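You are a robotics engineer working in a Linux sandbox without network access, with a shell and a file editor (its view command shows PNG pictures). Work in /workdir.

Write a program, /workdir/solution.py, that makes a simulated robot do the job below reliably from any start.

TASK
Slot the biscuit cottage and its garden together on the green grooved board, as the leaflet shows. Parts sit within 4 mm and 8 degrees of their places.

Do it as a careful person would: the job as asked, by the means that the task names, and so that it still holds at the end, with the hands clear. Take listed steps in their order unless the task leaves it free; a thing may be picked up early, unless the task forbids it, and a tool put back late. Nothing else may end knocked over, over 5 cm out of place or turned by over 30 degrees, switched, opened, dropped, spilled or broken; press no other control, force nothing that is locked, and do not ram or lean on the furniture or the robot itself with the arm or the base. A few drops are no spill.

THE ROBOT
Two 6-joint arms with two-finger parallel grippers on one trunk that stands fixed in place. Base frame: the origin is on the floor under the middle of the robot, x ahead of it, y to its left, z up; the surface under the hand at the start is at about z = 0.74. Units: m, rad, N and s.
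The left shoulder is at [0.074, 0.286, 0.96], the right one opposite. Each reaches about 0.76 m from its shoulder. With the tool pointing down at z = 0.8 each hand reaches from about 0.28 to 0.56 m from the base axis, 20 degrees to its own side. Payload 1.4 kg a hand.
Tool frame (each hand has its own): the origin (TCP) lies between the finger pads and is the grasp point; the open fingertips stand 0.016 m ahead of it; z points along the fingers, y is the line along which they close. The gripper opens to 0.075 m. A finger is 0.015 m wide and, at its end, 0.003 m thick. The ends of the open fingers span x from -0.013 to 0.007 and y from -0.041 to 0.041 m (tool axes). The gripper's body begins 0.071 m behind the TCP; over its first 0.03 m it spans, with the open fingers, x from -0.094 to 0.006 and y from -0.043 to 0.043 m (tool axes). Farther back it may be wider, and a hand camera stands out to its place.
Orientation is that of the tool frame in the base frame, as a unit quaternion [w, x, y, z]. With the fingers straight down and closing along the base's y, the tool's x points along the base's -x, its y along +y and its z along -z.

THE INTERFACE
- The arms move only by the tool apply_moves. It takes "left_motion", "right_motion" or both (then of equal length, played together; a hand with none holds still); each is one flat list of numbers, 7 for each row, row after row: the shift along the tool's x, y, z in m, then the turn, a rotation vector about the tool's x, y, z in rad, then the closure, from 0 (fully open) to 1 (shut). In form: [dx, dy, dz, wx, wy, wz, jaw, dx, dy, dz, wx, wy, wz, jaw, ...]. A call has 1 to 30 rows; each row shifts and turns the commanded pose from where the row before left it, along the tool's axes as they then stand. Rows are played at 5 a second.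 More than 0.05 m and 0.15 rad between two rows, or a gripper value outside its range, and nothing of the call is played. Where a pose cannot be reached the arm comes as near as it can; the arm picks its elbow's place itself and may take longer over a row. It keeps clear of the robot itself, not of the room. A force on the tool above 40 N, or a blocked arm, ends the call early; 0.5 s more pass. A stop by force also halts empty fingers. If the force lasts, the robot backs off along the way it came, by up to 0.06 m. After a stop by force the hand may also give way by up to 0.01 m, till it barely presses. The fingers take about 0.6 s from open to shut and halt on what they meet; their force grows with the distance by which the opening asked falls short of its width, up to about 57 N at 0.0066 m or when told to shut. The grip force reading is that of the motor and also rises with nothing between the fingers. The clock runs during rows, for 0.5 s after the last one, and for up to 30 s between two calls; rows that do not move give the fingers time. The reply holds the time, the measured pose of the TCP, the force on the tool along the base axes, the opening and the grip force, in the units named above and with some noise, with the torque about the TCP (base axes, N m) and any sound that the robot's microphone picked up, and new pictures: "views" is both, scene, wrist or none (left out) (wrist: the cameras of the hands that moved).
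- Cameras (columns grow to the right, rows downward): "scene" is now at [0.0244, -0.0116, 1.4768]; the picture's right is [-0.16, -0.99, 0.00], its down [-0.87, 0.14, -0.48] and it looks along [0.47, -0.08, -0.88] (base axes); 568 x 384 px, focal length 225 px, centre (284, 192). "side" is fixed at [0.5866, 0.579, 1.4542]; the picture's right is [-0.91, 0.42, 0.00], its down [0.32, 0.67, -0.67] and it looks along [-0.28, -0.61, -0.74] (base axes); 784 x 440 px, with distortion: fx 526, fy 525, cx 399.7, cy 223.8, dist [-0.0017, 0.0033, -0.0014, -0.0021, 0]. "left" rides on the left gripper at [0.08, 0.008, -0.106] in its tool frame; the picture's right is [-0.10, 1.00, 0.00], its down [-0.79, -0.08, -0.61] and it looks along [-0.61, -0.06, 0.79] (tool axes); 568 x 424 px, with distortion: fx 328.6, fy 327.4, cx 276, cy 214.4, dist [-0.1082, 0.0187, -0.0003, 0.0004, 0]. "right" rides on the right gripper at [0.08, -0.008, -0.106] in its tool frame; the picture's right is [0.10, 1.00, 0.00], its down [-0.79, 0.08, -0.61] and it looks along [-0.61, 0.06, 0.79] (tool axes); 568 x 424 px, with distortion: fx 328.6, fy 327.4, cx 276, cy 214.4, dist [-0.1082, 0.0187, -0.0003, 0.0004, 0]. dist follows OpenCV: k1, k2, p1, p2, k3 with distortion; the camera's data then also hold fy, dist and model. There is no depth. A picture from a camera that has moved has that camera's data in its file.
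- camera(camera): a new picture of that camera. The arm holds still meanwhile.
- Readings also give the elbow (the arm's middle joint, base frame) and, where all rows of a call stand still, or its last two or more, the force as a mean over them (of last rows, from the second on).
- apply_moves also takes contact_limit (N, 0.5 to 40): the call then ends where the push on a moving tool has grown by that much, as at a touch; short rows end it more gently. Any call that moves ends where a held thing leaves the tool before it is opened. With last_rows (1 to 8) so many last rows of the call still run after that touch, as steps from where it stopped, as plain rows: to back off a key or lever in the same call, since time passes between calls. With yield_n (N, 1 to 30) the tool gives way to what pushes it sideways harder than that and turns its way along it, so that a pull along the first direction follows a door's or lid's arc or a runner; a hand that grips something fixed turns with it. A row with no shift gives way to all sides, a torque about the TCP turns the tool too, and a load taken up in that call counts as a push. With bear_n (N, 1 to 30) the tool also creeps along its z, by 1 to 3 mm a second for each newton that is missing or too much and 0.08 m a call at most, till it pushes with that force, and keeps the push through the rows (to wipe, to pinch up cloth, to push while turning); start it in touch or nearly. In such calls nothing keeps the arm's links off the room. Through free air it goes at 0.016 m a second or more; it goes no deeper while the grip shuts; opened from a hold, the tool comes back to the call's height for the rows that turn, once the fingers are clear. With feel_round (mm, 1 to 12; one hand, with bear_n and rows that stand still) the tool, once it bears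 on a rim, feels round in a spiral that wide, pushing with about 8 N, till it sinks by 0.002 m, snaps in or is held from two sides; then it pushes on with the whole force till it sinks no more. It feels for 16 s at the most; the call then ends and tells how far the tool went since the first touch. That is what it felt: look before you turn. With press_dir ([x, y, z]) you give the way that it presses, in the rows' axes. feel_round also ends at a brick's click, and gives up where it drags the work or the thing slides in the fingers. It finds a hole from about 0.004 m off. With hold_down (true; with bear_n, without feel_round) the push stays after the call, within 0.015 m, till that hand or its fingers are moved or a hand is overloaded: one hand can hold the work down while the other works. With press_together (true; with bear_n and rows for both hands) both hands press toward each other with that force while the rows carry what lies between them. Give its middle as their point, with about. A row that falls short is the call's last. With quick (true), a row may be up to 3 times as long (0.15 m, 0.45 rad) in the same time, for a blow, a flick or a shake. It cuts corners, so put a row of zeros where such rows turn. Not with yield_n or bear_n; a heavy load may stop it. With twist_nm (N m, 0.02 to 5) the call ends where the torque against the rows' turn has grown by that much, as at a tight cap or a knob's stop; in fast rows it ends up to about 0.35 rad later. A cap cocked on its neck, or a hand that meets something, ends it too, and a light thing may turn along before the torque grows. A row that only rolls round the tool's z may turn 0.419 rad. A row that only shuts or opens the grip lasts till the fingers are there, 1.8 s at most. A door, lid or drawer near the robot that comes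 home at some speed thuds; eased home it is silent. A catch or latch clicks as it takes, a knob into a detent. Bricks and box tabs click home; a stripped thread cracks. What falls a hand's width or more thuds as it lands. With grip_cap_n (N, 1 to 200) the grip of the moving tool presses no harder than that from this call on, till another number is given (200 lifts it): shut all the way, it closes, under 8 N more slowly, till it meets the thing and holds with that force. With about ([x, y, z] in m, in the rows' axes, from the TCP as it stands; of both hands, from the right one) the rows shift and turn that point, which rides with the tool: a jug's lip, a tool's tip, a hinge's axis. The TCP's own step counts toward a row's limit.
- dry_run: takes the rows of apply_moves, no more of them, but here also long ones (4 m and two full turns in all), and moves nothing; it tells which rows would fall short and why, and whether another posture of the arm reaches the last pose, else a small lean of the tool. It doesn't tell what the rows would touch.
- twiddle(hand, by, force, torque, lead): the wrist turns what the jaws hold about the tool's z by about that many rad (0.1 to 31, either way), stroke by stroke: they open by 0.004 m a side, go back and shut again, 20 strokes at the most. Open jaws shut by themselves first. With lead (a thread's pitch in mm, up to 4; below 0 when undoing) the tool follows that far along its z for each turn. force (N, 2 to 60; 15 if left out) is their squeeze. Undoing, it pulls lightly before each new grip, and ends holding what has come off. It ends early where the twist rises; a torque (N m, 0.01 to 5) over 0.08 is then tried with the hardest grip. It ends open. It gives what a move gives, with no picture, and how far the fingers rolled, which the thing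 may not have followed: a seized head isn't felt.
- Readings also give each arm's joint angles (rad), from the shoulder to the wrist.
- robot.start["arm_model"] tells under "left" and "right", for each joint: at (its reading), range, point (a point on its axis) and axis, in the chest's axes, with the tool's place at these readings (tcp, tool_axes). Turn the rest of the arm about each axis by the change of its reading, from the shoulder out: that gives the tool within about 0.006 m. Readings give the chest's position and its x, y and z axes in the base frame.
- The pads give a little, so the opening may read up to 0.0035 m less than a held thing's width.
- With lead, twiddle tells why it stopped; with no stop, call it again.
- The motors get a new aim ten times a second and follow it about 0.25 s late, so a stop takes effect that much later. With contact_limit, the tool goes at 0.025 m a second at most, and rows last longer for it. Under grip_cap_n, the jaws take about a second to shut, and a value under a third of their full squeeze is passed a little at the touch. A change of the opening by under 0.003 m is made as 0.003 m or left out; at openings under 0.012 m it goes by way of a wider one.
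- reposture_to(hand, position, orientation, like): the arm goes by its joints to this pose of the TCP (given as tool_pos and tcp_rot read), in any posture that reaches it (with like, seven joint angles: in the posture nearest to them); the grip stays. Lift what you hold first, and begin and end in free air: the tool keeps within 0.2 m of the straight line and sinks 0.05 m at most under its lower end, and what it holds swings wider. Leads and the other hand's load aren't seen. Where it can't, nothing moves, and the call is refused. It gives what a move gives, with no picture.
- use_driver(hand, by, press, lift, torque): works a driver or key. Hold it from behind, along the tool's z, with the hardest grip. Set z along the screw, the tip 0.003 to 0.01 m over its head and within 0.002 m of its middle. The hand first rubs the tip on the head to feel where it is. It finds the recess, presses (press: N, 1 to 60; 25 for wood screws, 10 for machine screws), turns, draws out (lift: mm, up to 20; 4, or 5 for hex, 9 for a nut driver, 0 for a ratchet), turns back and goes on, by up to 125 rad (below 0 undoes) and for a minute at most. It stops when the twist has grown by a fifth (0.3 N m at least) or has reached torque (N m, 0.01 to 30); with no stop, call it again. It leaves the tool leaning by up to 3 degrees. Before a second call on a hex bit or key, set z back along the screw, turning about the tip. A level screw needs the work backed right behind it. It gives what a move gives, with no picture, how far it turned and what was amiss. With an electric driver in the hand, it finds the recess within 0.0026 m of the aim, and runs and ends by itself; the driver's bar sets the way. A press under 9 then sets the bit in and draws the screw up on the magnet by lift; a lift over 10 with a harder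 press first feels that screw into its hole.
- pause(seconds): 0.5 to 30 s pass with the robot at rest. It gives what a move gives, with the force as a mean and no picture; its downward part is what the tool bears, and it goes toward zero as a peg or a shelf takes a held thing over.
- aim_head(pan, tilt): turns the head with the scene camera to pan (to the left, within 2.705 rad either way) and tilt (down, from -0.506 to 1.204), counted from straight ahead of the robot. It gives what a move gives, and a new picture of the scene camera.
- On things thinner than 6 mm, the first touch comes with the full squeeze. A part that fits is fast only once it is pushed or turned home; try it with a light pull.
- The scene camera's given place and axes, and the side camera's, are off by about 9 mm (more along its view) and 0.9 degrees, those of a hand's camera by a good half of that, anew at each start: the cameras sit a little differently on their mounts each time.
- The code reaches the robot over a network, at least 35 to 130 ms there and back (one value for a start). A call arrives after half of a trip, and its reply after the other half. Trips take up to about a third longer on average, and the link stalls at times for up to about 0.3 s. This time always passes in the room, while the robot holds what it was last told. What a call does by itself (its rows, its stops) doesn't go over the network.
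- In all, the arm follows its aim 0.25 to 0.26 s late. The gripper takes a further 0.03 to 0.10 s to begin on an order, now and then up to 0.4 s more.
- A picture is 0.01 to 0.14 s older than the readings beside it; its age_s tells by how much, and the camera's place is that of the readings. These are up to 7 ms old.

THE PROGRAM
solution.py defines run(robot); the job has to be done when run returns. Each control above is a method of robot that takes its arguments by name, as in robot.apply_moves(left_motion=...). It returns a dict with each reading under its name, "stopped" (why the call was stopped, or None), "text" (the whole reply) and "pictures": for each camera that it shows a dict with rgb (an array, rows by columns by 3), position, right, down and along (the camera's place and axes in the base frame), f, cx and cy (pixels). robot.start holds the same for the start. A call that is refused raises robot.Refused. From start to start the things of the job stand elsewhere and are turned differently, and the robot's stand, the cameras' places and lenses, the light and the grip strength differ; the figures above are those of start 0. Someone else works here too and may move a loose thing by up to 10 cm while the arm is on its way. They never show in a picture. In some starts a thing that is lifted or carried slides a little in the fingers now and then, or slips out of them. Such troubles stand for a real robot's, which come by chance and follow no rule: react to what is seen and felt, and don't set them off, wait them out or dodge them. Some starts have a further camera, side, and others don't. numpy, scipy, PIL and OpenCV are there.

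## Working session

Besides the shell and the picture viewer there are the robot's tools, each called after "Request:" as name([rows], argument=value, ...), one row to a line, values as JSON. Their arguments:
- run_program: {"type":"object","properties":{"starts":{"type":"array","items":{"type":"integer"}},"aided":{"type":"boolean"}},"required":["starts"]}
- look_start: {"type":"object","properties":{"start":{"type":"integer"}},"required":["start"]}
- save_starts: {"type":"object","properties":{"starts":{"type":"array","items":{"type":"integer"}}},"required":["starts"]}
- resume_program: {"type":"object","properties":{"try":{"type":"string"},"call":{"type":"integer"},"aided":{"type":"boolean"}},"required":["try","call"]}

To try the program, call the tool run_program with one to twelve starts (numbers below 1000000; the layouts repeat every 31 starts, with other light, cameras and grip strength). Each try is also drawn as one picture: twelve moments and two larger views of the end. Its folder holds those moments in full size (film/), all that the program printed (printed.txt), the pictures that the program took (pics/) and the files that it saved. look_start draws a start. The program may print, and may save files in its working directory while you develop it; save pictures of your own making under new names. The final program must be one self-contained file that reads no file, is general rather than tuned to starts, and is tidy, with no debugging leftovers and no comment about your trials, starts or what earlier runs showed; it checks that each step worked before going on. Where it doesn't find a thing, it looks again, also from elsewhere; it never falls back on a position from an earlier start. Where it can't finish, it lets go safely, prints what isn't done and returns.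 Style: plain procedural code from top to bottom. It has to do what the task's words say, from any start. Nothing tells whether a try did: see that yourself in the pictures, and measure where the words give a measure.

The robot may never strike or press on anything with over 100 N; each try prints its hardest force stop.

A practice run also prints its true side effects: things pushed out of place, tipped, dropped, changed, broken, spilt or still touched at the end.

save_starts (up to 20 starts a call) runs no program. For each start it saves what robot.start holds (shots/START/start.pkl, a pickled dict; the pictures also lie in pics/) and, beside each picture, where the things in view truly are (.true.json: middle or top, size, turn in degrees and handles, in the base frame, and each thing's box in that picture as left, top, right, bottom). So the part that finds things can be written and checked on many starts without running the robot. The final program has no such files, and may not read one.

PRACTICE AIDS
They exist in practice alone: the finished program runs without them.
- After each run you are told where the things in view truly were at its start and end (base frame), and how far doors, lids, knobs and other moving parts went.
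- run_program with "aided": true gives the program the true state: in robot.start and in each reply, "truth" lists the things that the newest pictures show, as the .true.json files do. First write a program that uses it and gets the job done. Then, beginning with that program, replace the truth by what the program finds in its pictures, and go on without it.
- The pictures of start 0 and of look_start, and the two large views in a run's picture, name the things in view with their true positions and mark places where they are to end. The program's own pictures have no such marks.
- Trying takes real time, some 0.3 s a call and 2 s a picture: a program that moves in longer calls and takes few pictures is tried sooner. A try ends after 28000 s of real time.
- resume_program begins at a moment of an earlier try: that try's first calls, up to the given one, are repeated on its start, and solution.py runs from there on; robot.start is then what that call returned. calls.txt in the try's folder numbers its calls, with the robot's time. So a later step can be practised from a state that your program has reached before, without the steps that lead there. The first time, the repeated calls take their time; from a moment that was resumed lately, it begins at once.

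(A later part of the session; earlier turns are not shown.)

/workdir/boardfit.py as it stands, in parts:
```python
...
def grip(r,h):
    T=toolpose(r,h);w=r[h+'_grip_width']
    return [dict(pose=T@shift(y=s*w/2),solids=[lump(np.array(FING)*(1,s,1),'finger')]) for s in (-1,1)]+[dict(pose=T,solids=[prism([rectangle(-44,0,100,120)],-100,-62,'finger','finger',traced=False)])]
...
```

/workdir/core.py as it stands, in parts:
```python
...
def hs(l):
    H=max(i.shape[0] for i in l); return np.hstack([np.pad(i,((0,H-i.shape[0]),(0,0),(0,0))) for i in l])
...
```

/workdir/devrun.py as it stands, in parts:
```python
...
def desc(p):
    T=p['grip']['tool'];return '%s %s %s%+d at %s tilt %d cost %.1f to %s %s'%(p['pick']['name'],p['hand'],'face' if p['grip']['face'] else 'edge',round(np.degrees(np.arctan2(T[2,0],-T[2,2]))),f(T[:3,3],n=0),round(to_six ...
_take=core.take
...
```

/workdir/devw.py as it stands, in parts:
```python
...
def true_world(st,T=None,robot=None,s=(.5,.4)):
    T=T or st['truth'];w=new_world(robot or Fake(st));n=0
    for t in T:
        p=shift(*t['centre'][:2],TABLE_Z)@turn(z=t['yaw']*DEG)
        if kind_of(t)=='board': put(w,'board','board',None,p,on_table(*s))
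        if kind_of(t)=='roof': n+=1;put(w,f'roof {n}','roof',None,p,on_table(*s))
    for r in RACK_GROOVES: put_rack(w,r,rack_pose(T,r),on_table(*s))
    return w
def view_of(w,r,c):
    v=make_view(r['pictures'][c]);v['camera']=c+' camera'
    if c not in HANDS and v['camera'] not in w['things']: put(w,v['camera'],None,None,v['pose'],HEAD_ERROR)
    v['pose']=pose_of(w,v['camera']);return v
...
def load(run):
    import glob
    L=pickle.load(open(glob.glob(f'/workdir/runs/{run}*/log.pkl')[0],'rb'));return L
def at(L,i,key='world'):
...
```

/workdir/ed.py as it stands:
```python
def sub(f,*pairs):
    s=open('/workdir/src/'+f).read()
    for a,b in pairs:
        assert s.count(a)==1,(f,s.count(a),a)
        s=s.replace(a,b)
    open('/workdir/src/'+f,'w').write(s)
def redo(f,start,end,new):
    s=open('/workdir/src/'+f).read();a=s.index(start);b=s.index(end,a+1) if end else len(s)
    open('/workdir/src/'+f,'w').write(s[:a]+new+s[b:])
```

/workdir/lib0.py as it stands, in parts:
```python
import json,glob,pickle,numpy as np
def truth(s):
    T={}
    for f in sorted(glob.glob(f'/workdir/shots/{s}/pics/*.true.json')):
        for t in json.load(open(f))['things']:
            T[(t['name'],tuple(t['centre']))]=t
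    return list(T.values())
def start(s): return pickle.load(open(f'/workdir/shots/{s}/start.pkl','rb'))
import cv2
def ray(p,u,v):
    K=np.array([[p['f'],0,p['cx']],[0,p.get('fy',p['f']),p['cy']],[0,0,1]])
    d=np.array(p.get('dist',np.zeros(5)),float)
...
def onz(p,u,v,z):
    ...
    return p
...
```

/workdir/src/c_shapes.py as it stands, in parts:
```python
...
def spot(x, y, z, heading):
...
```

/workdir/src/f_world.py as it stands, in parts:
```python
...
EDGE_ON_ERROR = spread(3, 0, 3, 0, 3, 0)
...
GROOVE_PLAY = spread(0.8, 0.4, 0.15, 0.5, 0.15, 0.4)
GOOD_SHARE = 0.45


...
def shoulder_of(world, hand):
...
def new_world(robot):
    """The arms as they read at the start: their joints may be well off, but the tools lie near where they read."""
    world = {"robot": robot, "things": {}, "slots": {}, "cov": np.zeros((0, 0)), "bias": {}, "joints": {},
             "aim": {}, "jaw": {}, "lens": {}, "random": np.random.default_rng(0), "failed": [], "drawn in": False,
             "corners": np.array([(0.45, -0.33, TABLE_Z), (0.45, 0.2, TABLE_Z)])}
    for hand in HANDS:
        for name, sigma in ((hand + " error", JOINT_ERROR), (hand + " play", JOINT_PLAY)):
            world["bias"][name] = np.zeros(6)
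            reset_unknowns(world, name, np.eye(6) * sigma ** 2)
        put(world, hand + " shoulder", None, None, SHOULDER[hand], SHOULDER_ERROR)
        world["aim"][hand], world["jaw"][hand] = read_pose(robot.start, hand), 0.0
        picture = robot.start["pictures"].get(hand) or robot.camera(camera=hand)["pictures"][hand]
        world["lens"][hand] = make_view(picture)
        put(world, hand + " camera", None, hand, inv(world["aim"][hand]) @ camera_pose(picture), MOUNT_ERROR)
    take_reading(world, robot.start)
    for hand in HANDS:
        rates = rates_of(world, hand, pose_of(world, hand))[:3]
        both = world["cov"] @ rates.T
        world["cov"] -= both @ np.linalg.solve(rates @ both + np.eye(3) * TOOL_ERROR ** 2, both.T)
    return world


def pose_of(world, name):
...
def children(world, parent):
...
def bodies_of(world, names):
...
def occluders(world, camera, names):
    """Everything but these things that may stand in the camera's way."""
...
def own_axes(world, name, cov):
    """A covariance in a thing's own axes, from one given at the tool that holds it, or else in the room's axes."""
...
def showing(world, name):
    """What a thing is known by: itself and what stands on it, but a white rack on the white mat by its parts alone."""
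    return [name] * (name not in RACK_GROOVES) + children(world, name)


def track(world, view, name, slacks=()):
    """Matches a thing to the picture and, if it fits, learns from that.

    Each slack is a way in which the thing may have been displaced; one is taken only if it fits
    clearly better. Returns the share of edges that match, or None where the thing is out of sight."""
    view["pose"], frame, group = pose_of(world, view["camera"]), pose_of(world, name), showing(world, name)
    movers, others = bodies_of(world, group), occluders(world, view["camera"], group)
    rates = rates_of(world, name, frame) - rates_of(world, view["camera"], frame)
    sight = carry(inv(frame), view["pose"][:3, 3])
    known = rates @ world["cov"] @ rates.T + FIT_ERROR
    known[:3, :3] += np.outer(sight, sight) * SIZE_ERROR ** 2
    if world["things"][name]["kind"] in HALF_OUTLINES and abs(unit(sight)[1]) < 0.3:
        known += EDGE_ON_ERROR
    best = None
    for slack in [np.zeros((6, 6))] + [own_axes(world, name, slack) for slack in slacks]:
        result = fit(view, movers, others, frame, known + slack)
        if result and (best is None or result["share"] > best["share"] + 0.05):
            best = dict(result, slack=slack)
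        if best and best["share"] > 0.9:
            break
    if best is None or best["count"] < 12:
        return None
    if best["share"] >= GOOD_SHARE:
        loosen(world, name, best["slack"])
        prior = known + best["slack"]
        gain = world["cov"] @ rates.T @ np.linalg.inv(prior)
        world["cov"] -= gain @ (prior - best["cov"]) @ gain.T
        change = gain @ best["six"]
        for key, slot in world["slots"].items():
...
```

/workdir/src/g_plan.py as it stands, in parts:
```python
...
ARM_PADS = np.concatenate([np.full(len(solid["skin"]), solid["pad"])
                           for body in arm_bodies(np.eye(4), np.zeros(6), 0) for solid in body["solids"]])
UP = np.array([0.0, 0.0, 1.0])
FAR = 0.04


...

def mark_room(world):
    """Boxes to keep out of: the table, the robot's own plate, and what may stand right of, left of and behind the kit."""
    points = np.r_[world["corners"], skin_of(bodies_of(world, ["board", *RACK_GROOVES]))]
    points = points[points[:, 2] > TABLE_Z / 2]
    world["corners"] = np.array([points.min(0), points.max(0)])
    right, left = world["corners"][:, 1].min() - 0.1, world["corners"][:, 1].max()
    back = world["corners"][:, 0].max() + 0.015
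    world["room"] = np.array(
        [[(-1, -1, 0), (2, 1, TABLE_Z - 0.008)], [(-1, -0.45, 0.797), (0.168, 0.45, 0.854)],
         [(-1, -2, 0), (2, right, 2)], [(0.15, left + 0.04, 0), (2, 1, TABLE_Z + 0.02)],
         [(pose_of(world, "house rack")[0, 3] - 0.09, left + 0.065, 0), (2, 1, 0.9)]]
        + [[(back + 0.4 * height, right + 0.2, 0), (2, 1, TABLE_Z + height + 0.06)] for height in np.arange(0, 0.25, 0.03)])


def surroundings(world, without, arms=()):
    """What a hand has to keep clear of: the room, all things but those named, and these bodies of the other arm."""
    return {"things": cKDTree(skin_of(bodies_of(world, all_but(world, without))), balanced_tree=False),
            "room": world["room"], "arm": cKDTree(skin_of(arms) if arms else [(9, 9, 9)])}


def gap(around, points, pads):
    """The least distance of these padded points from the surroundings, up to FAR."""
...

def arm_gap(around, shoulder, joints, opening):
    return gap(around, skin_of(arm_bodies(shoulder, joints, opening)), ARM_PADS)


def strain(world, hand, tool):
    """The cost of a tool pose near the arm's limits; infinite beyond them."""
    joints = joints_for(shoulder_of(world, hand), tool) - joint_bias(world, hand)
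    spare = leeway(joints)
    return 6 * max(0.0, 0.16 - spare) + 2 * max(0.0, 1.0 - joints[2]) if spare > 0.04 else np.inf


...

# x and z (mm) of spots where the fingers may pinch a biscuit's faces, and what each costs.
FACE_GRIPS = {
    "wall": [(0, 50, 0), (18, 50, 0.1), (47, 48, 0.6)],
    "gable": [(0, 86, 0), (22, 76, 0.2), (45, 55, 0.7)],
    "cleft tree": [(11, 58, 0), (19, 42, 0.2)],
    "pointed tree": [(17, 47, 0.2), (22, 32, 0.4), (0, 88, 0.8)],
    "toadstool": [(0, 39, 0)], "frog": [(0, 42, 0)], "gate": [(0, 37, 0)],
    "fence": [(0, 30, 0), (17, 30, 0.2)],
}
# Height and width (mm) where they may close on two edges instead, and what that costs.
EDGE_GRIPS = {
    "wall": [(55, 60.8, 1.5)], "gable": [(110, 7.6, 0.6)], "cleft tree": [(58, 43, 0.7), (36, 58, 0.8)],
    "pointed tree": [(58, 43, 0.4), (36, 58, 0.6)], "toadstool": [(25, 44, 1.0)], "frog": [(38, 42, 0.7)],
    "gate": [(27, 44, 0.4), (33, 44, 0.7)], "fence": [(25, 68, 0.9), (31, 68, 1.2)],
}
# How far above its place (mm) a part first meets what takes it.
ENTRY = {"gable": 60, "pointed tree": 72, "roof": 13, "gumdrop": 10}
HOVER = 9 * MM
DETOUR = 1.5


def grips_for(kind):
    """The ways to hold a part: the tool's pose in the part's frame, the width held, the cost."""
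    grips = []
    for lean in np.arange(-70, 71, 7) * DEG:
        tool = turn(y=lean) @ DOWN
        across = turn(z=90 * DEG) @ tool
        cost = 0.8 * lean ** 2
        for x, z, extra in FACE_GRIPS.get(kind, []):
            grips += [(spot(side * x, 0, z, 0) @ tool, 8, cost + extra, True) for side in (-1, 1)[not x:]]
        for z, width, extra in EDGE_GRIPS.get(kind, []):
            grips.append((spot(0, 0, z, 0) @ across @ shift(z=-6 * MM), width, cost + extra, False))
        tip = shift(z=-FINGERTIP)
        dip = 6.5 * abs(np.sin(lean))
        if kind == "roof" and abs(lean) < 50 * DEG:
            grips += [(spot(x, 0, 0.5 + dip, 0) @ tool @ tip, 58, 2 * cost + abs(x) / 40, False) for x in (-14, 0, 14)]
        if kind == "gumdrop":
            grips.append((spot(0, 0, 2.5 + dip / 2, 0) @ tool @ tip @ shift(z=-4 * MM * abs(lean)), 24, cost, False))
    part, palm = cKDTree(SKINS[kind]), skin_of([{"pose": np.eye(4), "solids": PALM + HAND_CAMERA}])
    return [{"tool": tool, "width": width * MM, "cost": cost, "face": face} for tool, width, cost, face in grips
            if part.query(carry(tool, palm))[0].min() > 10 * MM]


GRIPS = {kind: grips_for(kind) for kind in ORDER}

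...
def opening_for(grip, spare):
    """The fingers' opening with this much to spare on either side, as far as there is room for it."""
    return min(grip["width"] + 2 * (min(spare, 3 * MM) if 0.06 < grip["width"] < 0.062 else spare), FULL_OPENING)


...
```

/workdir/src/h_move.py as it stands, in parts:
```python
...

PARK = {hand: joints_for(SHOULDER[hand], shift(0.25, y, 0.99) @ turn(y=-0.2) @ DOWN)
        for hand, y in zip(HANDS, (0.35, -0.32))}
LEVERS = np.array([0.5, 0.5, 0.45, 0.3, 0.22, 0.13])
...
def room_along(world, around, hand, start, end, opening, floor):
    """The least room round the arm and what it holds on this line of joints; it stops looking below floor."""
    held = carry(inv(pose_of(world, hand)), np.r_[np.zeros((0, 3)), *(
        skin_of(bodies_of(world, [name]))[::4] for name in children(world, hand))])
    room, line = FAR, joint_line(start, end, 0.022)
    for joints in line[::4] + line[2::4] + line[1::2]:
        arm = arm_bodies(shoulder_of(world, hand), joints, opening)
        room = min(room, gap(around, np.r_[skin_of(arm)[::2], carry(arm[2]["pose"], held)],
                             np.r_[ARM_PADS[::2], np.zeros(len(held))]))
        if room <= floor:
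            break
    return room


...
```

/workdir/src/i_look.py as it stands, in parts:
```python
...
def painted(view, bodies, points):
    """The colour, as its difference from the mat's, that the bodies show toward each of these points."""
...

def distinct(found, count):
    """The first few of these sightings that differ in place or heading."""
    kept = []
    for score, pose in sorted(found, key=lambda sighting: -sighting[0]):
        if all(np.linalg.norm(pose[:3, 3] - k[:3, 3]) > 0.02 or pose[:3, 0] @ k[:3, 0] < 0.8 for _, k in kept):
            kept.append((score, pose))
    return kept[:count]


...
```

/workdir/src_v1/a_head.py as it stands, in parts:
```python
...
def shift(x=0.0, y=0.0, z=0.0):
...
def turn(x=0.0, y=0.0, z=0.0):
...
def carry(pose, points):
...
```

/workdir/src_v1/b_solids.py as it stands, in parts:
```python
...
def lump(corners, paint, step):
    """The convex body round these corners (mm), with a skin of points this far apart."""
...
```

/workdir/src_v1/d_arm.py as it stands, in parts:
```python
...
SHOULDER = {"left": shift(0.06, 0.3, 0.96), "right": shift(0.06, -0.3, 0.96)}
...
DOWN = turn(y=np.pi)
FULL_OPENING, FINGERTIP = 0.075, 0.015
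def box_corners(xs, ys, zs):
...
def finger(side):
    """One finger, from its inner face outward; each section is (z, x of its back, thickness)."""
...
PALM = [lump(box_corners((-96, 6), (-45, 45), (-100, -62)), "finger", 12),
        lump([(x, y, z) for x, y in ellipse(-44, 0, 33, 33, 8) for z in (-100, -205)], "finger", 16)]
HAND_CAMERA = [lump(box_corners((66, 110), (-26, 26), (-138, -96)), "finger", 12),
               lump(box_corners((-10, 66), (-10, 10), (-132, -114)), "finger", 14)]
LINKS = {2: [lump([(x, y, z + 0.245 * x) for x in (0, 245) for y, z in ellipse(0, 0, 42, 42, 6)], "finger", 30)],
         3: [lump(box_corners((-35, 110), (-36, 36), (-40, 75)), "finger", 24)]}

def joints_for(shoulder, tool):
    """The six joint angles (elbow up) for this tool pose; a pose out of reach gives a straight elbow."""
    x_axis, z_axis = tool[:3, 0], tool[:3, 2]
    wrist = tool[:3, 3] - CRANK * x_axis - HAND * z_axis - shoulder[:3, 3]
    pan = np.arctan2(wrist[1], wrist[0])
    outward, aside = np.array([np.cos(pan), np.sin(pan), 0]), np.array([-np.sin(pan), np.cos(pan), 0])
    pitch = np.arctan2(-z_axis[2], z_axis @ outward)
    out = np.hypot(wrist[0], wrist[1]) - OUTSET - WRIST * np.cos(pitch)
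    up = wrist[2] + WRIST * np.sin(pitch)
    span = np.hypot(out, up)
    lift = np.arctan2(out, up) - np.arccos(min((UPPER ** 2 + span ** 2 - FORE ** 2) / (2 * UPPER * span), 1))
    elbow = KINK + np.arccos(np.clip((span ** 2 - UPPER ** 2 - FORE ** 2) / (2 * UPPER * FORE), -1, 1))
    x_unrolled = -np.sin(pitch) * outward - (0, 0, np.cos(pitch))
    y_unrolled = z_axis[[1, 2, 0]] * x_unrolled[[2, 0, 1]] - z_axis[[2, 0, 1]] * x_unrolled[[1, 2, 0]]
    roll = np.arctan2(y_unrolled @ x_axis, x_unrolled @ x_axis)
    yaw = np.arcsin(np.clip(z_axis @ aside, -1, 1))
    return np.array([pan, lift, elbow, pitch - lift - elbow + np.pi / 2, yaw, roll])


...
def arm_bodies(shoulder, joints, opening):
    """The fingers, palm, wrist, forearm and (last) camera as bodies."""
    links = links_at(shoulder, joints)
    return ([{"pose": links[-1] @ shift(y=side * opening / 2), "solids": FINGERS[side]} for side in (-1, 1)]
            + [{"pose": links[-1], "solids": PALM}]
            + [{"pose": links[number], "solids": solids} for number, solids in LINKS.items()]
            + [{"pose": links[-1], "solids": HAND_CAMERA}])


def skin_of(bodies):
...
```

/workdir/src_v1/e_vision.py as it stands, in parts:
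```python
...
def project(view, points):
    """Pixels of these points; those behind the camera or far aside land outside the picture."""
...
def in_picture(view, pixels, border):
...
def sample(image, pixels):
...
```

View /workdir/v/a.png

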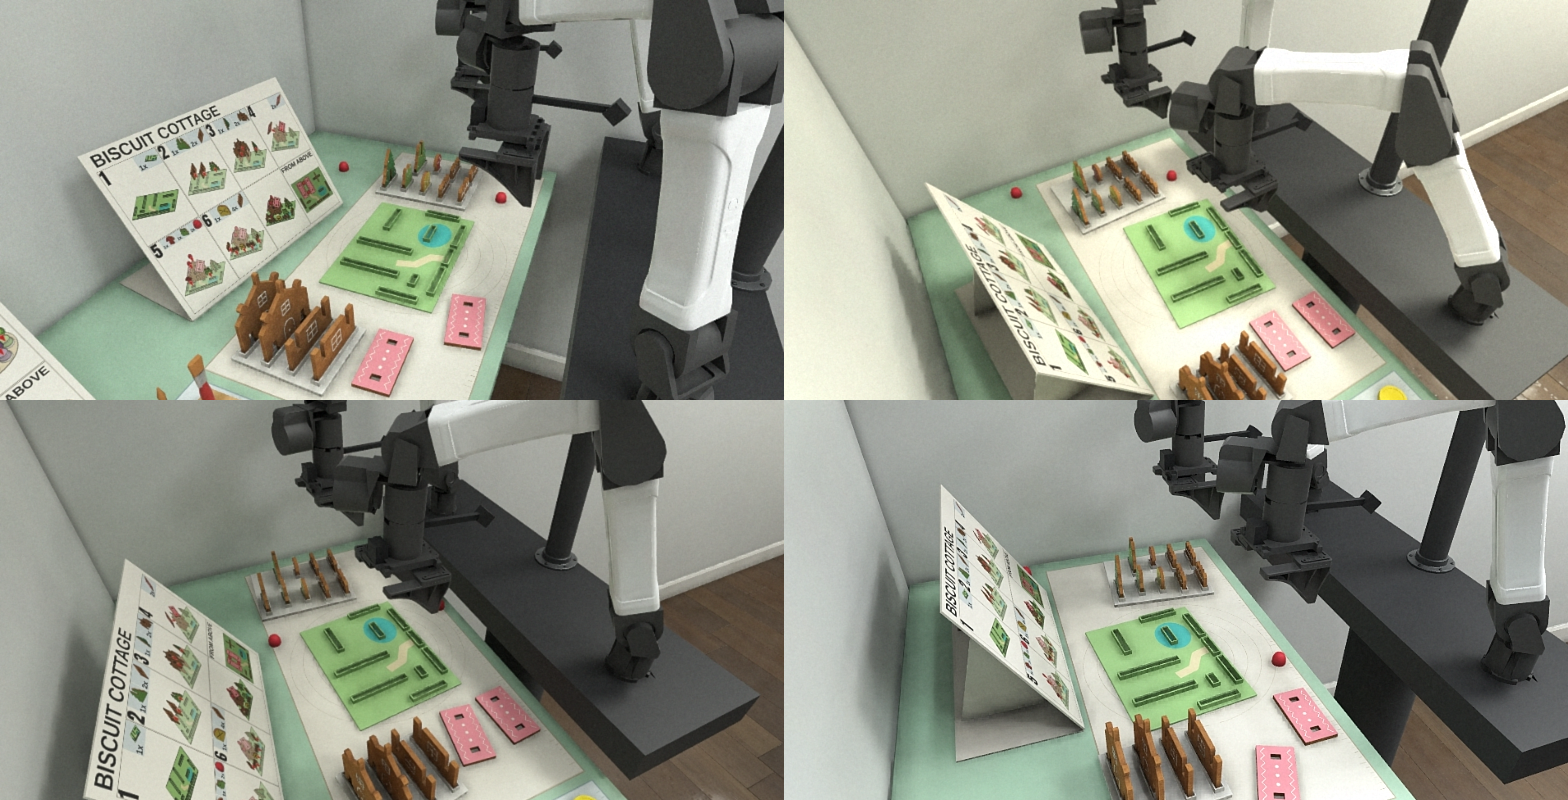

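```bash
cd /workdir && export OMP_NUM_THREADS=1 && rm -rf src_v2 && cp -r src src_v2 && python - <<'E'
from ed import *
redo('d_arm.py','LINKS = {2:','\n\ndef joints_for','''LINKS = {1: [lump(box_corners((-34, 34), (-34, 34), (20, 230)), "finger", 40)],
         2: [lump(box_corners((-42, 60), (-40, 40), (-42, 96)), "finger", 34),
             lump(box_corners((60, 245), (-34, 34), (24, 96)), "finger", 34)],
         3: [lump(box_corners((-35, 110), (-36, 36), (-40, 75)), "finger", 24)]}
''')
sub('d_arm.py',('''    """The fingers, palm, wrist, forearm and (last) camera as bodies."""''','''    """The two fingers, palm, camera, upper arm, forearm and wrist as bodies."""'''),
('''            + [{"pose": links[-1], "solids": PALM}]
            + [{"pose": links[number], "solids": solids} for number, solids in LINKS.items()]
            + [{"pose": links[-1], "solids": HAND_CAMERA}])''','''            + [{"pose": links[-1], "solids": solids} for solids in (PALM, HAND_CAMERA)]
            + [{"pose": links[number], "solids": solids} for number, solids in LINKS.items()])'''))
sub('f_world.py',('''    return [name] * (name not in RACK_GROOVES) + children(world, name)''','''    return [name] * (name not in RACK_GROOVES) + children(world, name) or [name]'''),
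('''    Each slack is a way in which the thing may have been displaced; one is taken only if it fits
    clearly better. Returns the share of edges that match, or None where the thing is out of sight."""''',
'''    Each slack is a way in which the thing may have been displaced; one is taken only if it fits far
    better, and none for a biscuit seen edge on. Returns the share of edges that match, or None where
    the thing is out of sight."""'''),
('''        known += EDGE_ON_ERROR
    best = None
    for slack in [np.zeros((6, 6))] + [own_axes(world, name, slack) for slack in slacks]:
        result = fit(view, movers, others, frame, known + slack)
        if result and (best is None or result["share"] > best["share"] + 0.05):
            best = dict(result, slack=slack)
        if best and best["share"] > 0.9:
            break
''','''        known, slacks = known + EDGE_ON_ERROR, ()
    best = None
    for slack, enough in zip([np.zeros((6, 6))] + [own_axes(world, name, slack) for slack in slacks], ENOUGH):
        result = fit(view, movers, others, frame, known + slack)
        if result and (best is None or result["share"] > CLEARLY_BETTER * best["share"]):
            best = dict(result, slack=slack)
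        if best and best["share"] > enough:
            break
'''),
('GOOD_SHARE = 0.45\n','GOOD_SHARE, CLEARLY_BETTER = 0.45, 1.28\nENOUGH = (0.7, 0.5, 0.0)\n'),
('''             "corners": np.array([(0.45, -0.33, TABLE_Z), (0.45, 0.2, TABLE_Z)])}''','''             "corners": np.array([(0.45, -0.33, TABLE_Z), (0.45, 0.2, TABLE_Z)]), "wall": -1.0, "leaflet": -1.0}'''),
('''UP = np.array([0.0, 0.0, 1.0])
FAR = 0.04
''','''HAND_POINTS = len(skin_of(arm_bodies(np.eye(4), np.zeros(6), 0)[:4]))
UP = np.array([0.0, 0.0, 1.0])
FAR, ROBOT_FRONT = 0.04, 0.115
'''))
redo('f_world.py','def mark_room','def surroundings','''def mark_room(world):
    """Boxes to keep out of: the table, the robot's plate and mast, the wall, and what may stand left of and behind the kit."""
    points = np.r_[world["corners"], skin_of(bodies_of(world, ["board", *RACK_GROOVES]))]
    points = points[points[:, 2] > TABLE_Z / 2]
    world["corners"] = np.array([points.min(0), points.max(0)])
    back, left = world["corners"][1, :2] + (0.015, 0.04)
    world["room"] = np.array(
        [[(-1, -1, 0), (2, 1, TABLE_Z - 0.008)], [(-1, -0.45, 0.797), (0.168, 0.45, 0.854)],
         [(-1, -0.05, 0), (0.01, 0.05, 2)], [(-1, -2, 0), (2, world["wall"] + 5 * MM, 2)],
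         [(0.15, left, 0), (2, 1, TABLE_Z + 0.02)], [(pose_of(world, "house rack")[0, 3] - 0.09, left + 0.025, 0), (2, 1, 0.9)]]
        + [[(back + 0.4 * height, world["leaflet"], 0), (2, 1, TABLE_Z + height + 0.06)] for height in np.arange(0, 0.25, 0.03)])


''')
redo('f_world.py','def arm_gap','def strain','''def arm_gap(around, shoulder, joints, opening, held=np.zeros((0, 3)), every=1):
    """The room round the arm and round these points that its tool holds."""
    arm = arm_bodies(shoulder, joints, opening)
    skin = skin_of(arm)
    return min(skin[:HAND_POINTS, 0].min() - ROBOT_FRONT,
               gap(around, np.r_[skin[::every], carry(arm[2]["pose"], held)], np.r_[ARM_PADS[::every], np.zeros(len(held))]))


''')
sub('h_move.py',('''        arm = arm_bodies(shoulder_of(world, hand), joints, opening)
        room = min(room, gap(around, np.r_[skin_of(arm)[::2], carry(arm[2]["pose"], held)],
                             np.r_[ARM_PADS[::2], np.zeros(len(held))]))
''','''        room = min(room, arm_gap(around, shoulder_of(world, hand), joints, opening, held, 2))
'''),
('''PARK = {hand: joints_for(SHOULDER[hand], shift(0.25, y, 0.99) @ turn(y=-0.2) @ DOWN)
        for hand, y in zip(HANDS, (0.35, -0.32))}''','''PARK = {hand: joints_for(SHOULDER[hand], shift(0.33, y, 1.15) @ turn(y=-1.0) @ DOWN)
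        for hand, y in zip(HANDS, (0.33, -0.31))}'''))
redo('g_plan.py','# x and z (mm) of spots','# How far above its place','''# x and z (mm) of spots where the fingers may pinch a biscuit's faces, and what each costs.
# They are a last resort: the gripper cannot shut softly on so thin a thing.
FACE_GRIPS = {
    "wall": [(0, 50, 0), (18, 50, 0.1), (47, 48, 0.6)],
    "gable": [(0, 86, 0), (22, 76, 0.2), (45, 55, 0.7)],
    "cleft tree": [(11, 58, 0), (19, 42, 0.2)],
    "pointed tree": [(17, 47, 0.2), (22, 32, 0.4), (0, 88, 0.8)],
    "toadstool": [(0, 39, 0)], "frog": [(0, 42, 0)], "gate": [(0, 37, 0)],
    "fence": [(0, 30, 0), (17, 30, 0.2)],
}
FACE_COST = 1.5
# Where they may close on two edges: the frame of the fingertips' middle, the width (mm) and the cost.
# A wall is held between its slots, a gable between its peg and the lower side of a tab.
EDGE_GRIPS = {kind: [(shift(z=z * MM), width, cost) for z, width, cost in grips] for kind, grips in {
    "wall": [(48, 60.8, 0.5)], "cleft tree": [(49, 43, 0), (27, 58, 0.1)], "pointed tree": [(49, 43, 0), (27, 58, 0.2)],
    "toadstool": [(16, 44, 0)], "frog": [(29, 42, 0)], "gate": [(18, 44, 0), (24, 44, 0.3)],
    "fence": [(16, 68, 0), (22, 68, 0.3)]}.items()}
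EDGE_GRIPS["gable"] = [(shift(z=100 * MM) @ turn(y=side * SLOPE) @ shift(side * 18.5 * MM, 0, 1.5 * MM), 62, 0)
                       for side in (-1, 1)]
''')
redo('g_plan.py','def grips_for','GRIPS = {kind: grips_for','''def grips_for(kind):
    """The ways to hold a part: the tool's pose in the part's frame, the width held, the cost."""
    grips = []
    for lean in np.arange(-70, 71, 7) * DEG:
        tool, tip = turn(y=lean) @ DOWN, shift(z=-FINGERTIP)
        cost, dip = 0.8 * lean ** 2, 6.5 * abs(np.sin(lean))
        for x, z, extra in FACE_GRIPS.get(kind, []):
            grips += [(spot(side * x, 0, z, 0) @ tool, 8, cost + extra + FACE_COST) for side in (-1, 1)[not x:]]
        for tips, width, extra in EDGE_GRIPS.get(kind, []):
            middle = 4 * abs(np.tan(lean)) if kind == "gable" else 15 - 15 * np.cos(lean) - 7 * (1 - np.cos(lean))
            grips.append((tips @ spot(0, 0, middle, 90) @ tool @ tip @ shift(z=middle * abs(np.sin(lean)) * MM), width, cost + extra))
        if kind == "roof" and abs(lean) < 50 * DEG:
            grips += [(spot(x, 0, 0.5 + dip, 0) @ tool @ tip, 58, 2 * cost + abs(x) / 40) for x in (-14, 0, 14)]
        if kind == "gumdrop":
            grips.append((spot(0, 0, 2.5 + dip / 2, 0) @ tool @ tip @ shift(z=-4 * MM * abs(lean)), 24, cost))
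    part, palm = cKDTree(SKINS[kind]), skin_of([{"pose": np.eye(4), "solids": PALM + HAND_CAMERA}])
    return [{"tool": tool, "width": width * MM, "cost": cost, "spare": 2.4 * MM if kind == "wall" and width > 8 else 1}
            for tool, width, cost in grips if part.query(carry(tool, palm))[0].min() > 10 * MM]


''')
sub('g_plan.py',('''    return min(grip["width"] + 2 * (min(spare, 3 * MM) if 0.06 < grip["width"] < 0.062 else spare), FULL_OPENING)''','''    return min(grip["width"] + 2 * min(spare, grip["spare"]), FULL_OPENING)'''))
E
python - <<'E'
from core import *
for h in HANDS: print(PARK[h].round(2))
print(len(ARM_PADS),HAND_POINTS)
E
```

```text
[ 0.24 -0.3   2.03  1.23 -0.05  0.24]
[-0.1  -0.33  2.04  1.23  0.02 -0.1 ]Traceback (most recent call last):
  File "<stdin>", line 12, in <module>
  File "/workdir/ed.py", line 4, in sub
    assert s.count(a)==1,(f,s.count(a),a)
           ^^^^^^^^^^^^^
AssertionError: ('f_world.py', 0, 'UP = np.array([0.0, 0.0, 1.0])\nFAR = 0.04\n')
Traceback (most recent call last):
  File "<stdin>", line 3, in <module>
NameError: name 'HAND_POINTS' is not defined
```

```bash
cd /workdir && export OMP_NUM_THREADS=1 && grep -n "^UP\|^FAR" -A1 src/f_world.py | cat -A | head; diff -q src src_v2
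```

```text
Files src/d_arm.py and src_v2/d_arm.py differ
```

```bash
cd /workdir && export OMP_NUM_THREADS=1 && grep -n "keeping clear\|^UP\|^FAR\|^def mark_room" src/*.py; tail -5 src/f_world.py; head -5 src/g_plan.py
```

```text
src/b_solids.py:12:UPRIGHT = turn(x=90 * DEG)
src/d_arm.py:4:UPPER, FORE, KINK, WRIST, HAND, CRANK, OUTSET = 0.264, 0.2522, 0.2402, 0.074, 0.1663, 0.044, 0.02
src/g_plan.py:1:# ---------------------------------------------------------------- keeping clear
src/g_plan.py:5:UP = np.array([0.0, 0.0, 1.0])
src/g_plan.py:6:FAR = 0.04
src/g_plan.py:13:def mark_room(world):
    put(world, rack, rack, None, pose, cov)
    for number, (kind, x, y, heading) in enumerate(RACK_GROOVES[rack]):
        put(world, f"{kind} {number + 1}", kind, rack, spot(x, y, RACK_TOP, heading), GROOVE_PLAY)


# ---------------------------------------------------------------- keeping clear

ARM_PADS = np.concatenate([np.full(len(solid["skin"]), solid["pad"])
                           for body in arm_bodies(np.eye(4), np.zeros(6), 0) for solid in body["solids"]])
UP = np.array([0.0, 0.0, 1.0])
```

```bash
cd /workdir && export OMP_NUM_THREADS=1 && python - <<'E'
from ed import *
sub('f_world.py',('''    return [name] * (name not in RACK_GROOVES) + children(world, name)''','''    return [name] * (name not in RACK_GROOVES) + children(world, name) or [name]'''),
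('''    Each slack is a way in which the thing may have been displaced; one is taken only if it fits
    clearly better. Returns the share of edges that match, or None where the thing is out of sight."""''',
'''    Each slack is a way in which the thing may have been displaced; one is taken only if it fits far
    better, and none for a biscuit seen edge on. Returns the share of edges that match, or None where
    the thing is out of sight."""'''),
('''        known += EDGE_ON_ERROR
    best = None
    for slack in [np.zeros((6, 6))] + [own_axes(world, name, slack) for slack in slacks]:
        result = fit(view, movers, others, frame, known + slack)
        if result and (best is None or result["share"] > best["share"] + 0.05):
            best = dict(result, slack=slack)
        if best and best["share"] > 0.9:
            break
''','''        known, slacks = known + EDGE_ON_ERROR, ()
    best = None
    for slack, enough in zip([np.zeros((6, 6))] + [own_axes(world, name, slack) for slack in slacks], ENOUGH):
        result = fit(view, movers, others, frame, known + slack)
        if result and (best is None or result["share"] > CLEARLY_BETTER * best["share"]):
            best = dict(result, slack=slack)
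        if best and best["share"] > enough:
            break
'''),
('GOOD_SHARE = 0.45\n','GOOD_SHARE, CLEARLY_BETTER = 0.45, 1.28\nENOUGH = (0.7, 0.5, 0.0)\n'),
('''             "corners": np.array([(0.45, -0.33, TABLE_Z), (0.45, 0.2, TABLE_Z)])}''','''             "corners": np.array([(0.45, -0.33, TABLE_Z), (0.45, 0.2, TABLE_Z)]), "wall": -1.0, "leaflet": -1.0}'''))
sub('g_plan.py',('''UP = np.array([0.0, 0.0, 1.0])
FAR = 0.04
''','''HAND_POINTS = len(skin_of(arm_bodies(np.eye(4), np.zeros(6), 0)[:4]))
UP = np.array([0.0, 0.0, 1.0])
FAR, ROBOT_FRONT = 0.04, 0.115
'''))
redo('g_plan.py','def mark_room','def surroundings','''def mark_room(world):
    """Boxes to keep out of: the table, the robot's plate and mast, the wall, and what may stand left of and behind the kit."""
    points = np.r_[world["corners"], skin_of(bodies_of(world, ["board", *RACK_GROOVES]))]
    points = points[points[:, 2] > TABLE_Z / 2]
    world["corners"] = np.array([points.min(0), points.max(0)])
    back, left = world["corners"][1, :2] + (0.015, 0.04)
    world["room"] = np.array(
        [[(-1, -1, 0), (2, 1, TABLE_Z - 0.008)], [(-1, -0.45, 0.797), (0.168, 0.45, 0.854)],
         [(-1, -0.05, 0), (0.01, 0.05, 2)], [(-1, -2, 0), (2, world["wall"] + 5 * MM, 2)],
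         [(0.15, left, 0), (2, 1, TABLE_Z + 0.02)], [(pose_of(world, "house rack")[0, 3] - 0.09, left + 0.025, 0), (2, 1, 0.9)]]
        + [[(back + 0.4 * height, world["leaflet"], 0), (2, 1, TABLE_Z + height + 0.06)] for height in np.arange(0, 0.25, 0.03)])


''')
redo('g_plan.py','def arm_gap','def strain','''def arm_gap(around, shoulder, joints, opening, held=np.zeros((0, 3)), every=1):
    """The room round the arm and round these points that its tool holds."""
    arm = arm_bodies(shoulder, joints, opening)
    skin = skin_of(arm)
    return min(skin[:HAND_POINTS, 0].min() - ROBOT_FRONT,
               gap(around, np.r_[skin[::every], carry(arm[2]["pose"], held)], np.r_[ARM_PADS[::every], np.zeros(len(held))]))


''')
sub('h_move.py',('''        arm = arm_bodies(shoulder_of(world, hand), joints, opening)
        room = min(room, gap(around, np.r_[skin_of(arm)[::2], carry(arm[2]["pose"], held)],
                             np.r_[ARM_PADS[::2], np.zeros(len(held))]))
''','''        room = min(room, arm_gap(around, shoulder_of(world, hand), joints, opening, held, 2))
'''),
('''PARK = {hand: joints_for(SHOULDER[hand], shift(0.25, y, 0.99) @ turn(y=-0.2) @ DOWN)
        for hand, y in zip(HANDS, (0.35, -0.32))}''','''PARK = {hand: joints_for(SHOULDER[hand], shift(0.33, y, 1.15) @ turn(y=-1.0) @ DOWN)
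        for hand, y in zip(HANDS, (0.33, -0.31))}'''))
redo('g_plan.py','# x and z (mm) of spots','# How far above its place','''# Where the fingers may close on two edges of a biscuit: the frame of the touch, the width (mm) and the cost.
# A wall is held between its slots, a gable between its peg and the lower side of a tab.
EDGE_GRIPS = {kind: [(shift(z=z * MM), width, cost) for z, width, cost in grips] for kind, grips in {
    "wall": [(57, 60.8, 0.5)], "cleft tree": [(58, 43, 0), (36, 58, 0.1)], "pointed tree": [(58, 43, 0), (36, 58, 0.2)],
    "toadstool": [(25, 44, 0)], "frog": [(38, 42, 0)], "gate": [(27, 44, 0), (33, 44, 0.3)],
    "fence": [(25, 68, 0), (31, 68, 0.3)]}.items()}
EDGE_GRIPS["gable"] = [(shift(z=100 * MM) @ turn(y=side * SLOPE) @ spot(side * 18.5, 0, 10.5, 0), 62, 0) for side in (-1, 1)]
# x and z (mm) of spots where they may pinch its faces, and the cost: the gripper cannot shut softly on so thin a thing.
FACE_GRIPS = {
    "wall": [(0, 50, 1.5), (18, 50, 1.6), (47, 48, 2.1)], "gable": [(0, 86, 1.5), (22, 76, 1.7), (45, 55, 2.2)],
    "cleft tree": [(11, 58, 1.5), (19, 42, 1.7)], "pointed tree": [(17, 47, 1.7), (22, 32, 1.9)],
    "toadstool": [(0, 39, 1.5)], "frog": [(0, 42, 1.5)], "gate": [(0, 37, 1.5)], "fence": [(0, 30, 1.5), (17, 30, 1.7)],
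}
''')
redo('g_plan.py','def grips_for','GRIPS = {kind: grips_for','''def grips_for(kind):
    """The ways to hold a part: the tool's pose in the part's frame, the width held, the cost, the room for a finger."""
    grips = []
    for lean in np.arange(-70, 71, 7) * DEG:
        tool, tip = turn(y=lean) @ DOWN, shift(z=-FINGERTIP)
        cost, dip = 0.8 * lean ** 2, 6.5 * abs(np.sin(lean))
        for touch, width, extra in EDGE_GRIPS.get(kind, []):
            grips.append((touch @ spot(0, 0, dip / 2 * (kind == "gable"), 90) @ tool @ shift(z=-6 * MM), width, cost + extra))
        for x, z, extra in FACE_GRIPS.get(kind, []):
            grips += [(spot(side * x, 0, z, 0) @ tool, 8, cost + extra) for side in (-1, 1)[not x:]]
        if kind == "roof" and abs(lean) < 50 * DEG:
            grips += [(spot(x, 0, 0.5 + dip, 0) @ tool @ tip, 58, 2 * cost + abs(x) / 40) for x in (-14, 0, 14)]
        if kind == "gumdrop":
            grips.append((spot(0, 0, 2.5 + dip / 2, 0) @ tool @ tip @ shift(z=-4 * MM * abs(lean)), 24, cost))
    part, palm = cKDTree(SKINS[kind]), skin_of([{"pose": np.eye(4), "solids": PALM + HAND_CAMERA}])
    return [{"tool": tool, "width": width * MM, "cost": cost, "spare": 2.4 * MM if kind == "wall" and width > 8 else FAR}
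            for tool, width, cost in grips if part.query(carry(tool, palm))[0].min() > 10 * MM]


''')
sub('g_plan.py',('''    return min(grip["width"] + 2 * (min(spare, 3 * MM) if 0.06 < grip["width"] < 0.062 else spare), FULL_OPENING)''','''    return min(grip["width"] + 2 * min(spare, grip["spare"]), FULL_OPENING)'''))
sub('i_look.py',('''def distinct(found, count):''','''def greenness(world, view, xs, ys):
    """How green the table's plane looks on this grid; masked where it is hidden."""
    grid = np.stack(np.meshgrid(xs, ys, [TABLE_Z], indexing="ij"), -1)[:, :, 0]
    pixels = project(view, grid.reshape(-1, 3)).reshape(*grid.shape[:2], 2)
    hidden = painted(view, occluders(world, view["camera"], []), grid)[1] != PAINT["mat"]
    return np.ma.array(-sample(view["tones"], pixels)[..., 1], mask=hidden | ~in_picture(view, pixels, 1))


def measure_room(world, view):
    """Finds the wall, where the green table ends on the right, and how far to the right the leaflet stands behind the kit."""
    view["pose"], ys = pose_of(world, view["camera"]), np.arange(-0.64, 0.1, MM)
    green = greenness(world, view, np.arange(0.3, 0.7, 0.01), ys)
    rise = np.convolve(np.diff(green).filled(0).mean(0), np.hanning(15), "same")
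    edge = rise[:np.searchsorted(ys, -0.38)].argmax()
    level = (green[:, edge - 15:edge - 8].mean() + green[:, edge + 8:edge + 15].mean()) / 2
    mark_room(world)
    bare = (greenness(world, view, world["corners"][1, 0] + np.arange(0.08, 0.15, 0.01), ys) > level).mean(0).filled(1)
    covered = np.convolve(bare, np.ones(60) / 60, "same")[edge + 30:] < 0.5
    world["wall"], world["leaflet"] = ys[edge], ys[edge + 30 + covered.argmax()]
    mark_room(world)


def distinct(found, count):'''))
E
sed -i "s/p\['grip'\]\['face'\]/p['grip']['width']<.012/" devrun.py plantest.py
cat > v/wall.py <<'E'
import sys;sys.path.insert(0,'/workdir')
from devw import *
ims=[]
for r in ('019_start0','019_start2','019_start9','019_start11','019_start12','019_start21'):
    L=load(r);i=[k for k,e in enumerate(L) if e['camera']=='scene'][0];w0,v=at(L,i,'after');w0['wall']=w0['leaflet']=-1
    measure_room(w0,v);a=w0['wall'],w0['leaflet']
    k=[k for k,e in enumerate(L) if any(t['parent'] in HANDS and t['kind'] for t in e['world']['things'].values())]
    w,_=at(L,k[0]-1 if k else 17,'after');w['wall']=w['leaflet']=-1;w['joints']=w0['joints'];w['reading']=w0['reading']
    measure_room(w,v);print(r,np.round(a,3),round(w['wall'],3),round(w['leaflet'],3))
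    X,Y=np.meshgrid(np.arange(.9,.15,-.0025),np.arange(-.1,-.6,-.0025),indexing='ij')
    px=project(v,np.c_[X.ravel(),Y.ravel(),np.full(X.size,.74)]).reshape(*X.shape,2)
    im=sample(v['rgb'],px).clip(0,255).astype('u1')[...,::-1].copy()
    for y in (w['wall'],w['leaflet']):
        c=int((-.1-y)/.0025)
        for q in range(0,300,20): cv2.line(im,(c,q),(c,q+5),(0,0,255))
    ims.append(im)
cv2.imwrite('v/a.png',hs(ims))
E
python - <<'E'
from core import *
for h in HANDS: print(PARK[h].round(2))
print(len(ARM_PADS),HAND_POINTS)
E
python v/wall.py
```

```text
[ 0.19 -0.56  1.81  0.9  -0.16  0.1 ]
[-0.06 -0.57  1.82  0.89  0.05 -0.04]
1912 1608
019_start0 [-0.441 -0.058] -0.444 -0.058
019_start2 [-0.441 -0.352] -0.443 -0.357
019_start9 [-0.456 -0.204] -0.453 -0.203
019_start11 [-0.505 -0.228] -0.505 -0.225
019_start12 [-0.5   -0.176] -0.497 -0.17
019_start21 [-0.496 -0.13 ] -0.498 -0.126
```

View /workdir/v/a.png

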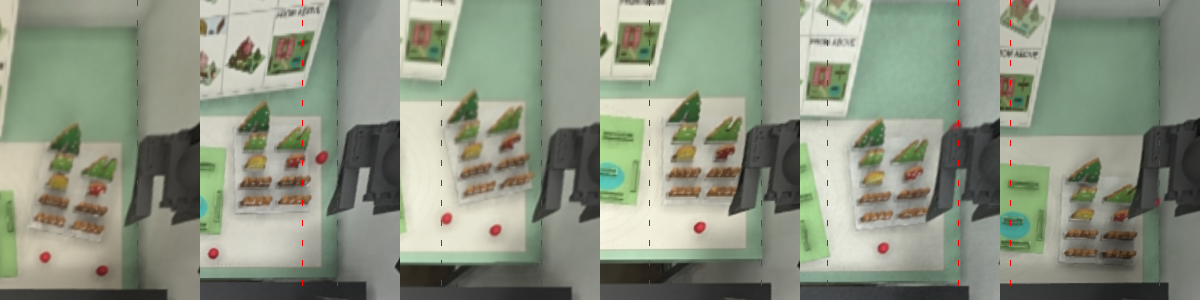

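```bash
cd /workdir && export OMP_NUM_THREADS=1 && python - <<'E'
from ed import *
redo('i_look.py','''    level = (green[:, edge - 15''','''    mark_room(world)


def distinct''','''    grey, mint = green[:, edge - 15:edge - 8].mean(), green[:, edge + 8:edge + 15].mean()
    mark_room(world)
    behind = greenness(world, view, world["corners"][1, 0] + np.arange(0.08, 0.15, 0.01), ys)
    white = np.convolve((np.abs(behind - grey) < (mint - grey) / 2).filled(False).mean(0), np.ones(16) / 16, "same")
    world["wall"], world["leaflet"] = ys[edge], ys[edge + 20 + (white[edge + 20:] > 0.4).argmax()] - 0.01
''')
E
python v/wall.py
cat > v/layout.py <<'E'
import sys,json;sys.path.insert(0,'/workdir')
from devw import *
G=json.load(open('v/gum.json'));out={}
FIX={1:[(.317,-.169),(.26,-.306)],2:[(.49,-.40),(.251,-.137)],4:[(.34,-.135),(.32,-.277)],5:[(.541,-.139),(.27,-.14)],6:[(.59,-.2),(.308,-.373)],7:[(.359,-.272),(.3,.055)],8:[(.35,-.435),(.323,-.288)],
10:[(.299,.059),(.677,-.388)],11:[(.326,-.342),(.47,-.475)],14:[(.3,-.38),(.285,-.235)],25:[(.334,-.405),(.53,-.462)],26:[(.47,-.422),(.255,-.242)],27:[(.335,-.445),(.303,-.395)],28:[(.62,-.51),(.26,-.355)]}
for s in range(31):
    st=start(s);w=true_world(st,truth(s));v=view_of(w,st,'scene')
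    for n in ('board','house rack','garden rack','roof 1','roof 2'): track(w,v,n)
    measure_room(w,v)
    g=FIX.get(s,[q for q,c in G[str(s)]][:2]);g=[(x,max(y,w['wall']+.014)) for x,y in g]
    out[s]={'wall':w['wall'],'leaflet':w['leaflet'],'gum':g};print(s,round(w['wall'],3),round(w['leaflet'],3),w['corners'][1,0].round(2),np.round(g,3).tolist(),end=' | ')
json.dump(out,open('layout.json','w'))
E
python v/layout.py
```

```text
019_start0 [-0.441 -0.128] -0.444 -0.128
019_start2 [-0.441 -0.379] -0.443 -0.381
019_start9 [-0.456 -0.24 ] -0.453 -0.238
019_start11 [-0.505 -0.265] -0.505 -0.263
019_start12 [-0.5   -0.245] -0.497 -0.24
019_start21 [-0.496 -0.198] -0.498 -0.201
0 -0.448 -0.128 0.55 [[0.261, -0.213], [0.223, -0.357]] | 1 -0.446 -0.258 0.61 [[0.317, -0.169], [0.26, -0.306]] | 2 -0.393 -0.383 0.59 [[0.49, -0.379], [0.251, -0.137]] | 3 -0.445 -0.327 0.55 [[0.459, -0.406], [0.24, -0.315]] | 4 -0.444 -0.327 0.7 [[0.34, -0.135], [0.32, -0.277]] | 5 -0.447 -0.14 0.55 [[0.541, -0.139], [0.27, -0.14]] | 6 -0.494 -0.294 0.65 [[0.59, -0.2], [0.308, -0.373]] | 7 -0.446 -0.218 0.65 [[0.359, -0.272], [0.3, 0.055]] | 8 -0.436 -0.426 0.69 [[0.35, -0.422], [0.323, -0.288]] | 9 -0.445 -0.23 0.65 [[0.353, -0.204], [0.325, -0.322]] | 10 -0.446 -0.248 0.66 [[0.299, 0.059], [0.677, -0.388]] | 11 -0.497 -0.254 0.65 [[0.326, -0.342], [0.47, -0.475]] | 12 -0.496 -0.243 0.58 [[0.283, -0.297], [0.58, -0.477]] | 13 -0.493 -0.417 0.65 [[0.348, -0.447], [0.297, -0.041]] | 14 -0.384 -0.374 0.62 [[0.3, -0.37], [0.285, -0.235]] | 15 -0.494 -0.281 0.56 [[0.254, -0.402], [0.242, -0.307]] | 16 -0.445 -0.204 0.65 [[0.324, -0.381], [0.309, -0.072]] | 17 -0.44 -0.323 0.71 [[0.385, -0.37], [0.369, -0.195]] | 18 -0.442 -0.196 0.69 [[0.394, -0.244], [0.346, -0.334]] | 19 -0.445 -0.131 0.6 [[0.252,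 -0.315], [0.248, -0.228]] | 20 -0.495 -0.19 0.6 [[0.305, -0.237], [0.488, -0.454]] | 21 -0.467 -0.457 0.54 [[0.378, -0.453], [0.201, -0.001]] | 22 -0.445 -0.323 0.53 [[0.346, -0.404], [0.224, -0.357]] | 23 -0.494 -0.312 0.6 [[0.286, -0.056], [0.265, -0.232]] | 24 -0.446 -0.262 0.6 [[0.337, -0.385], [0.29, -0.231]] | 25 -0.428 -0.418 0.65 [[0.334, -0.405], [0.53, -0.414]] | 26 -0.438 -0.148 0.6 [[0.47, -0.422], [0.255, -0.242]] | 27 -0.437 -0.427 0.61 [[0.335, -0.423], [0.303, -0.395]] | 28 -0.485 -0.319 0.53 [[0.62, -0.471], [0.26, -0.355]] | 29 -0.444 -0.134 0.63 [[0.765, -0.265], [0.359, -0.258]] | 30 -0.495 -0.356 0.69 [[0.388, -0.328], [0.373, -0.457]] | 
```

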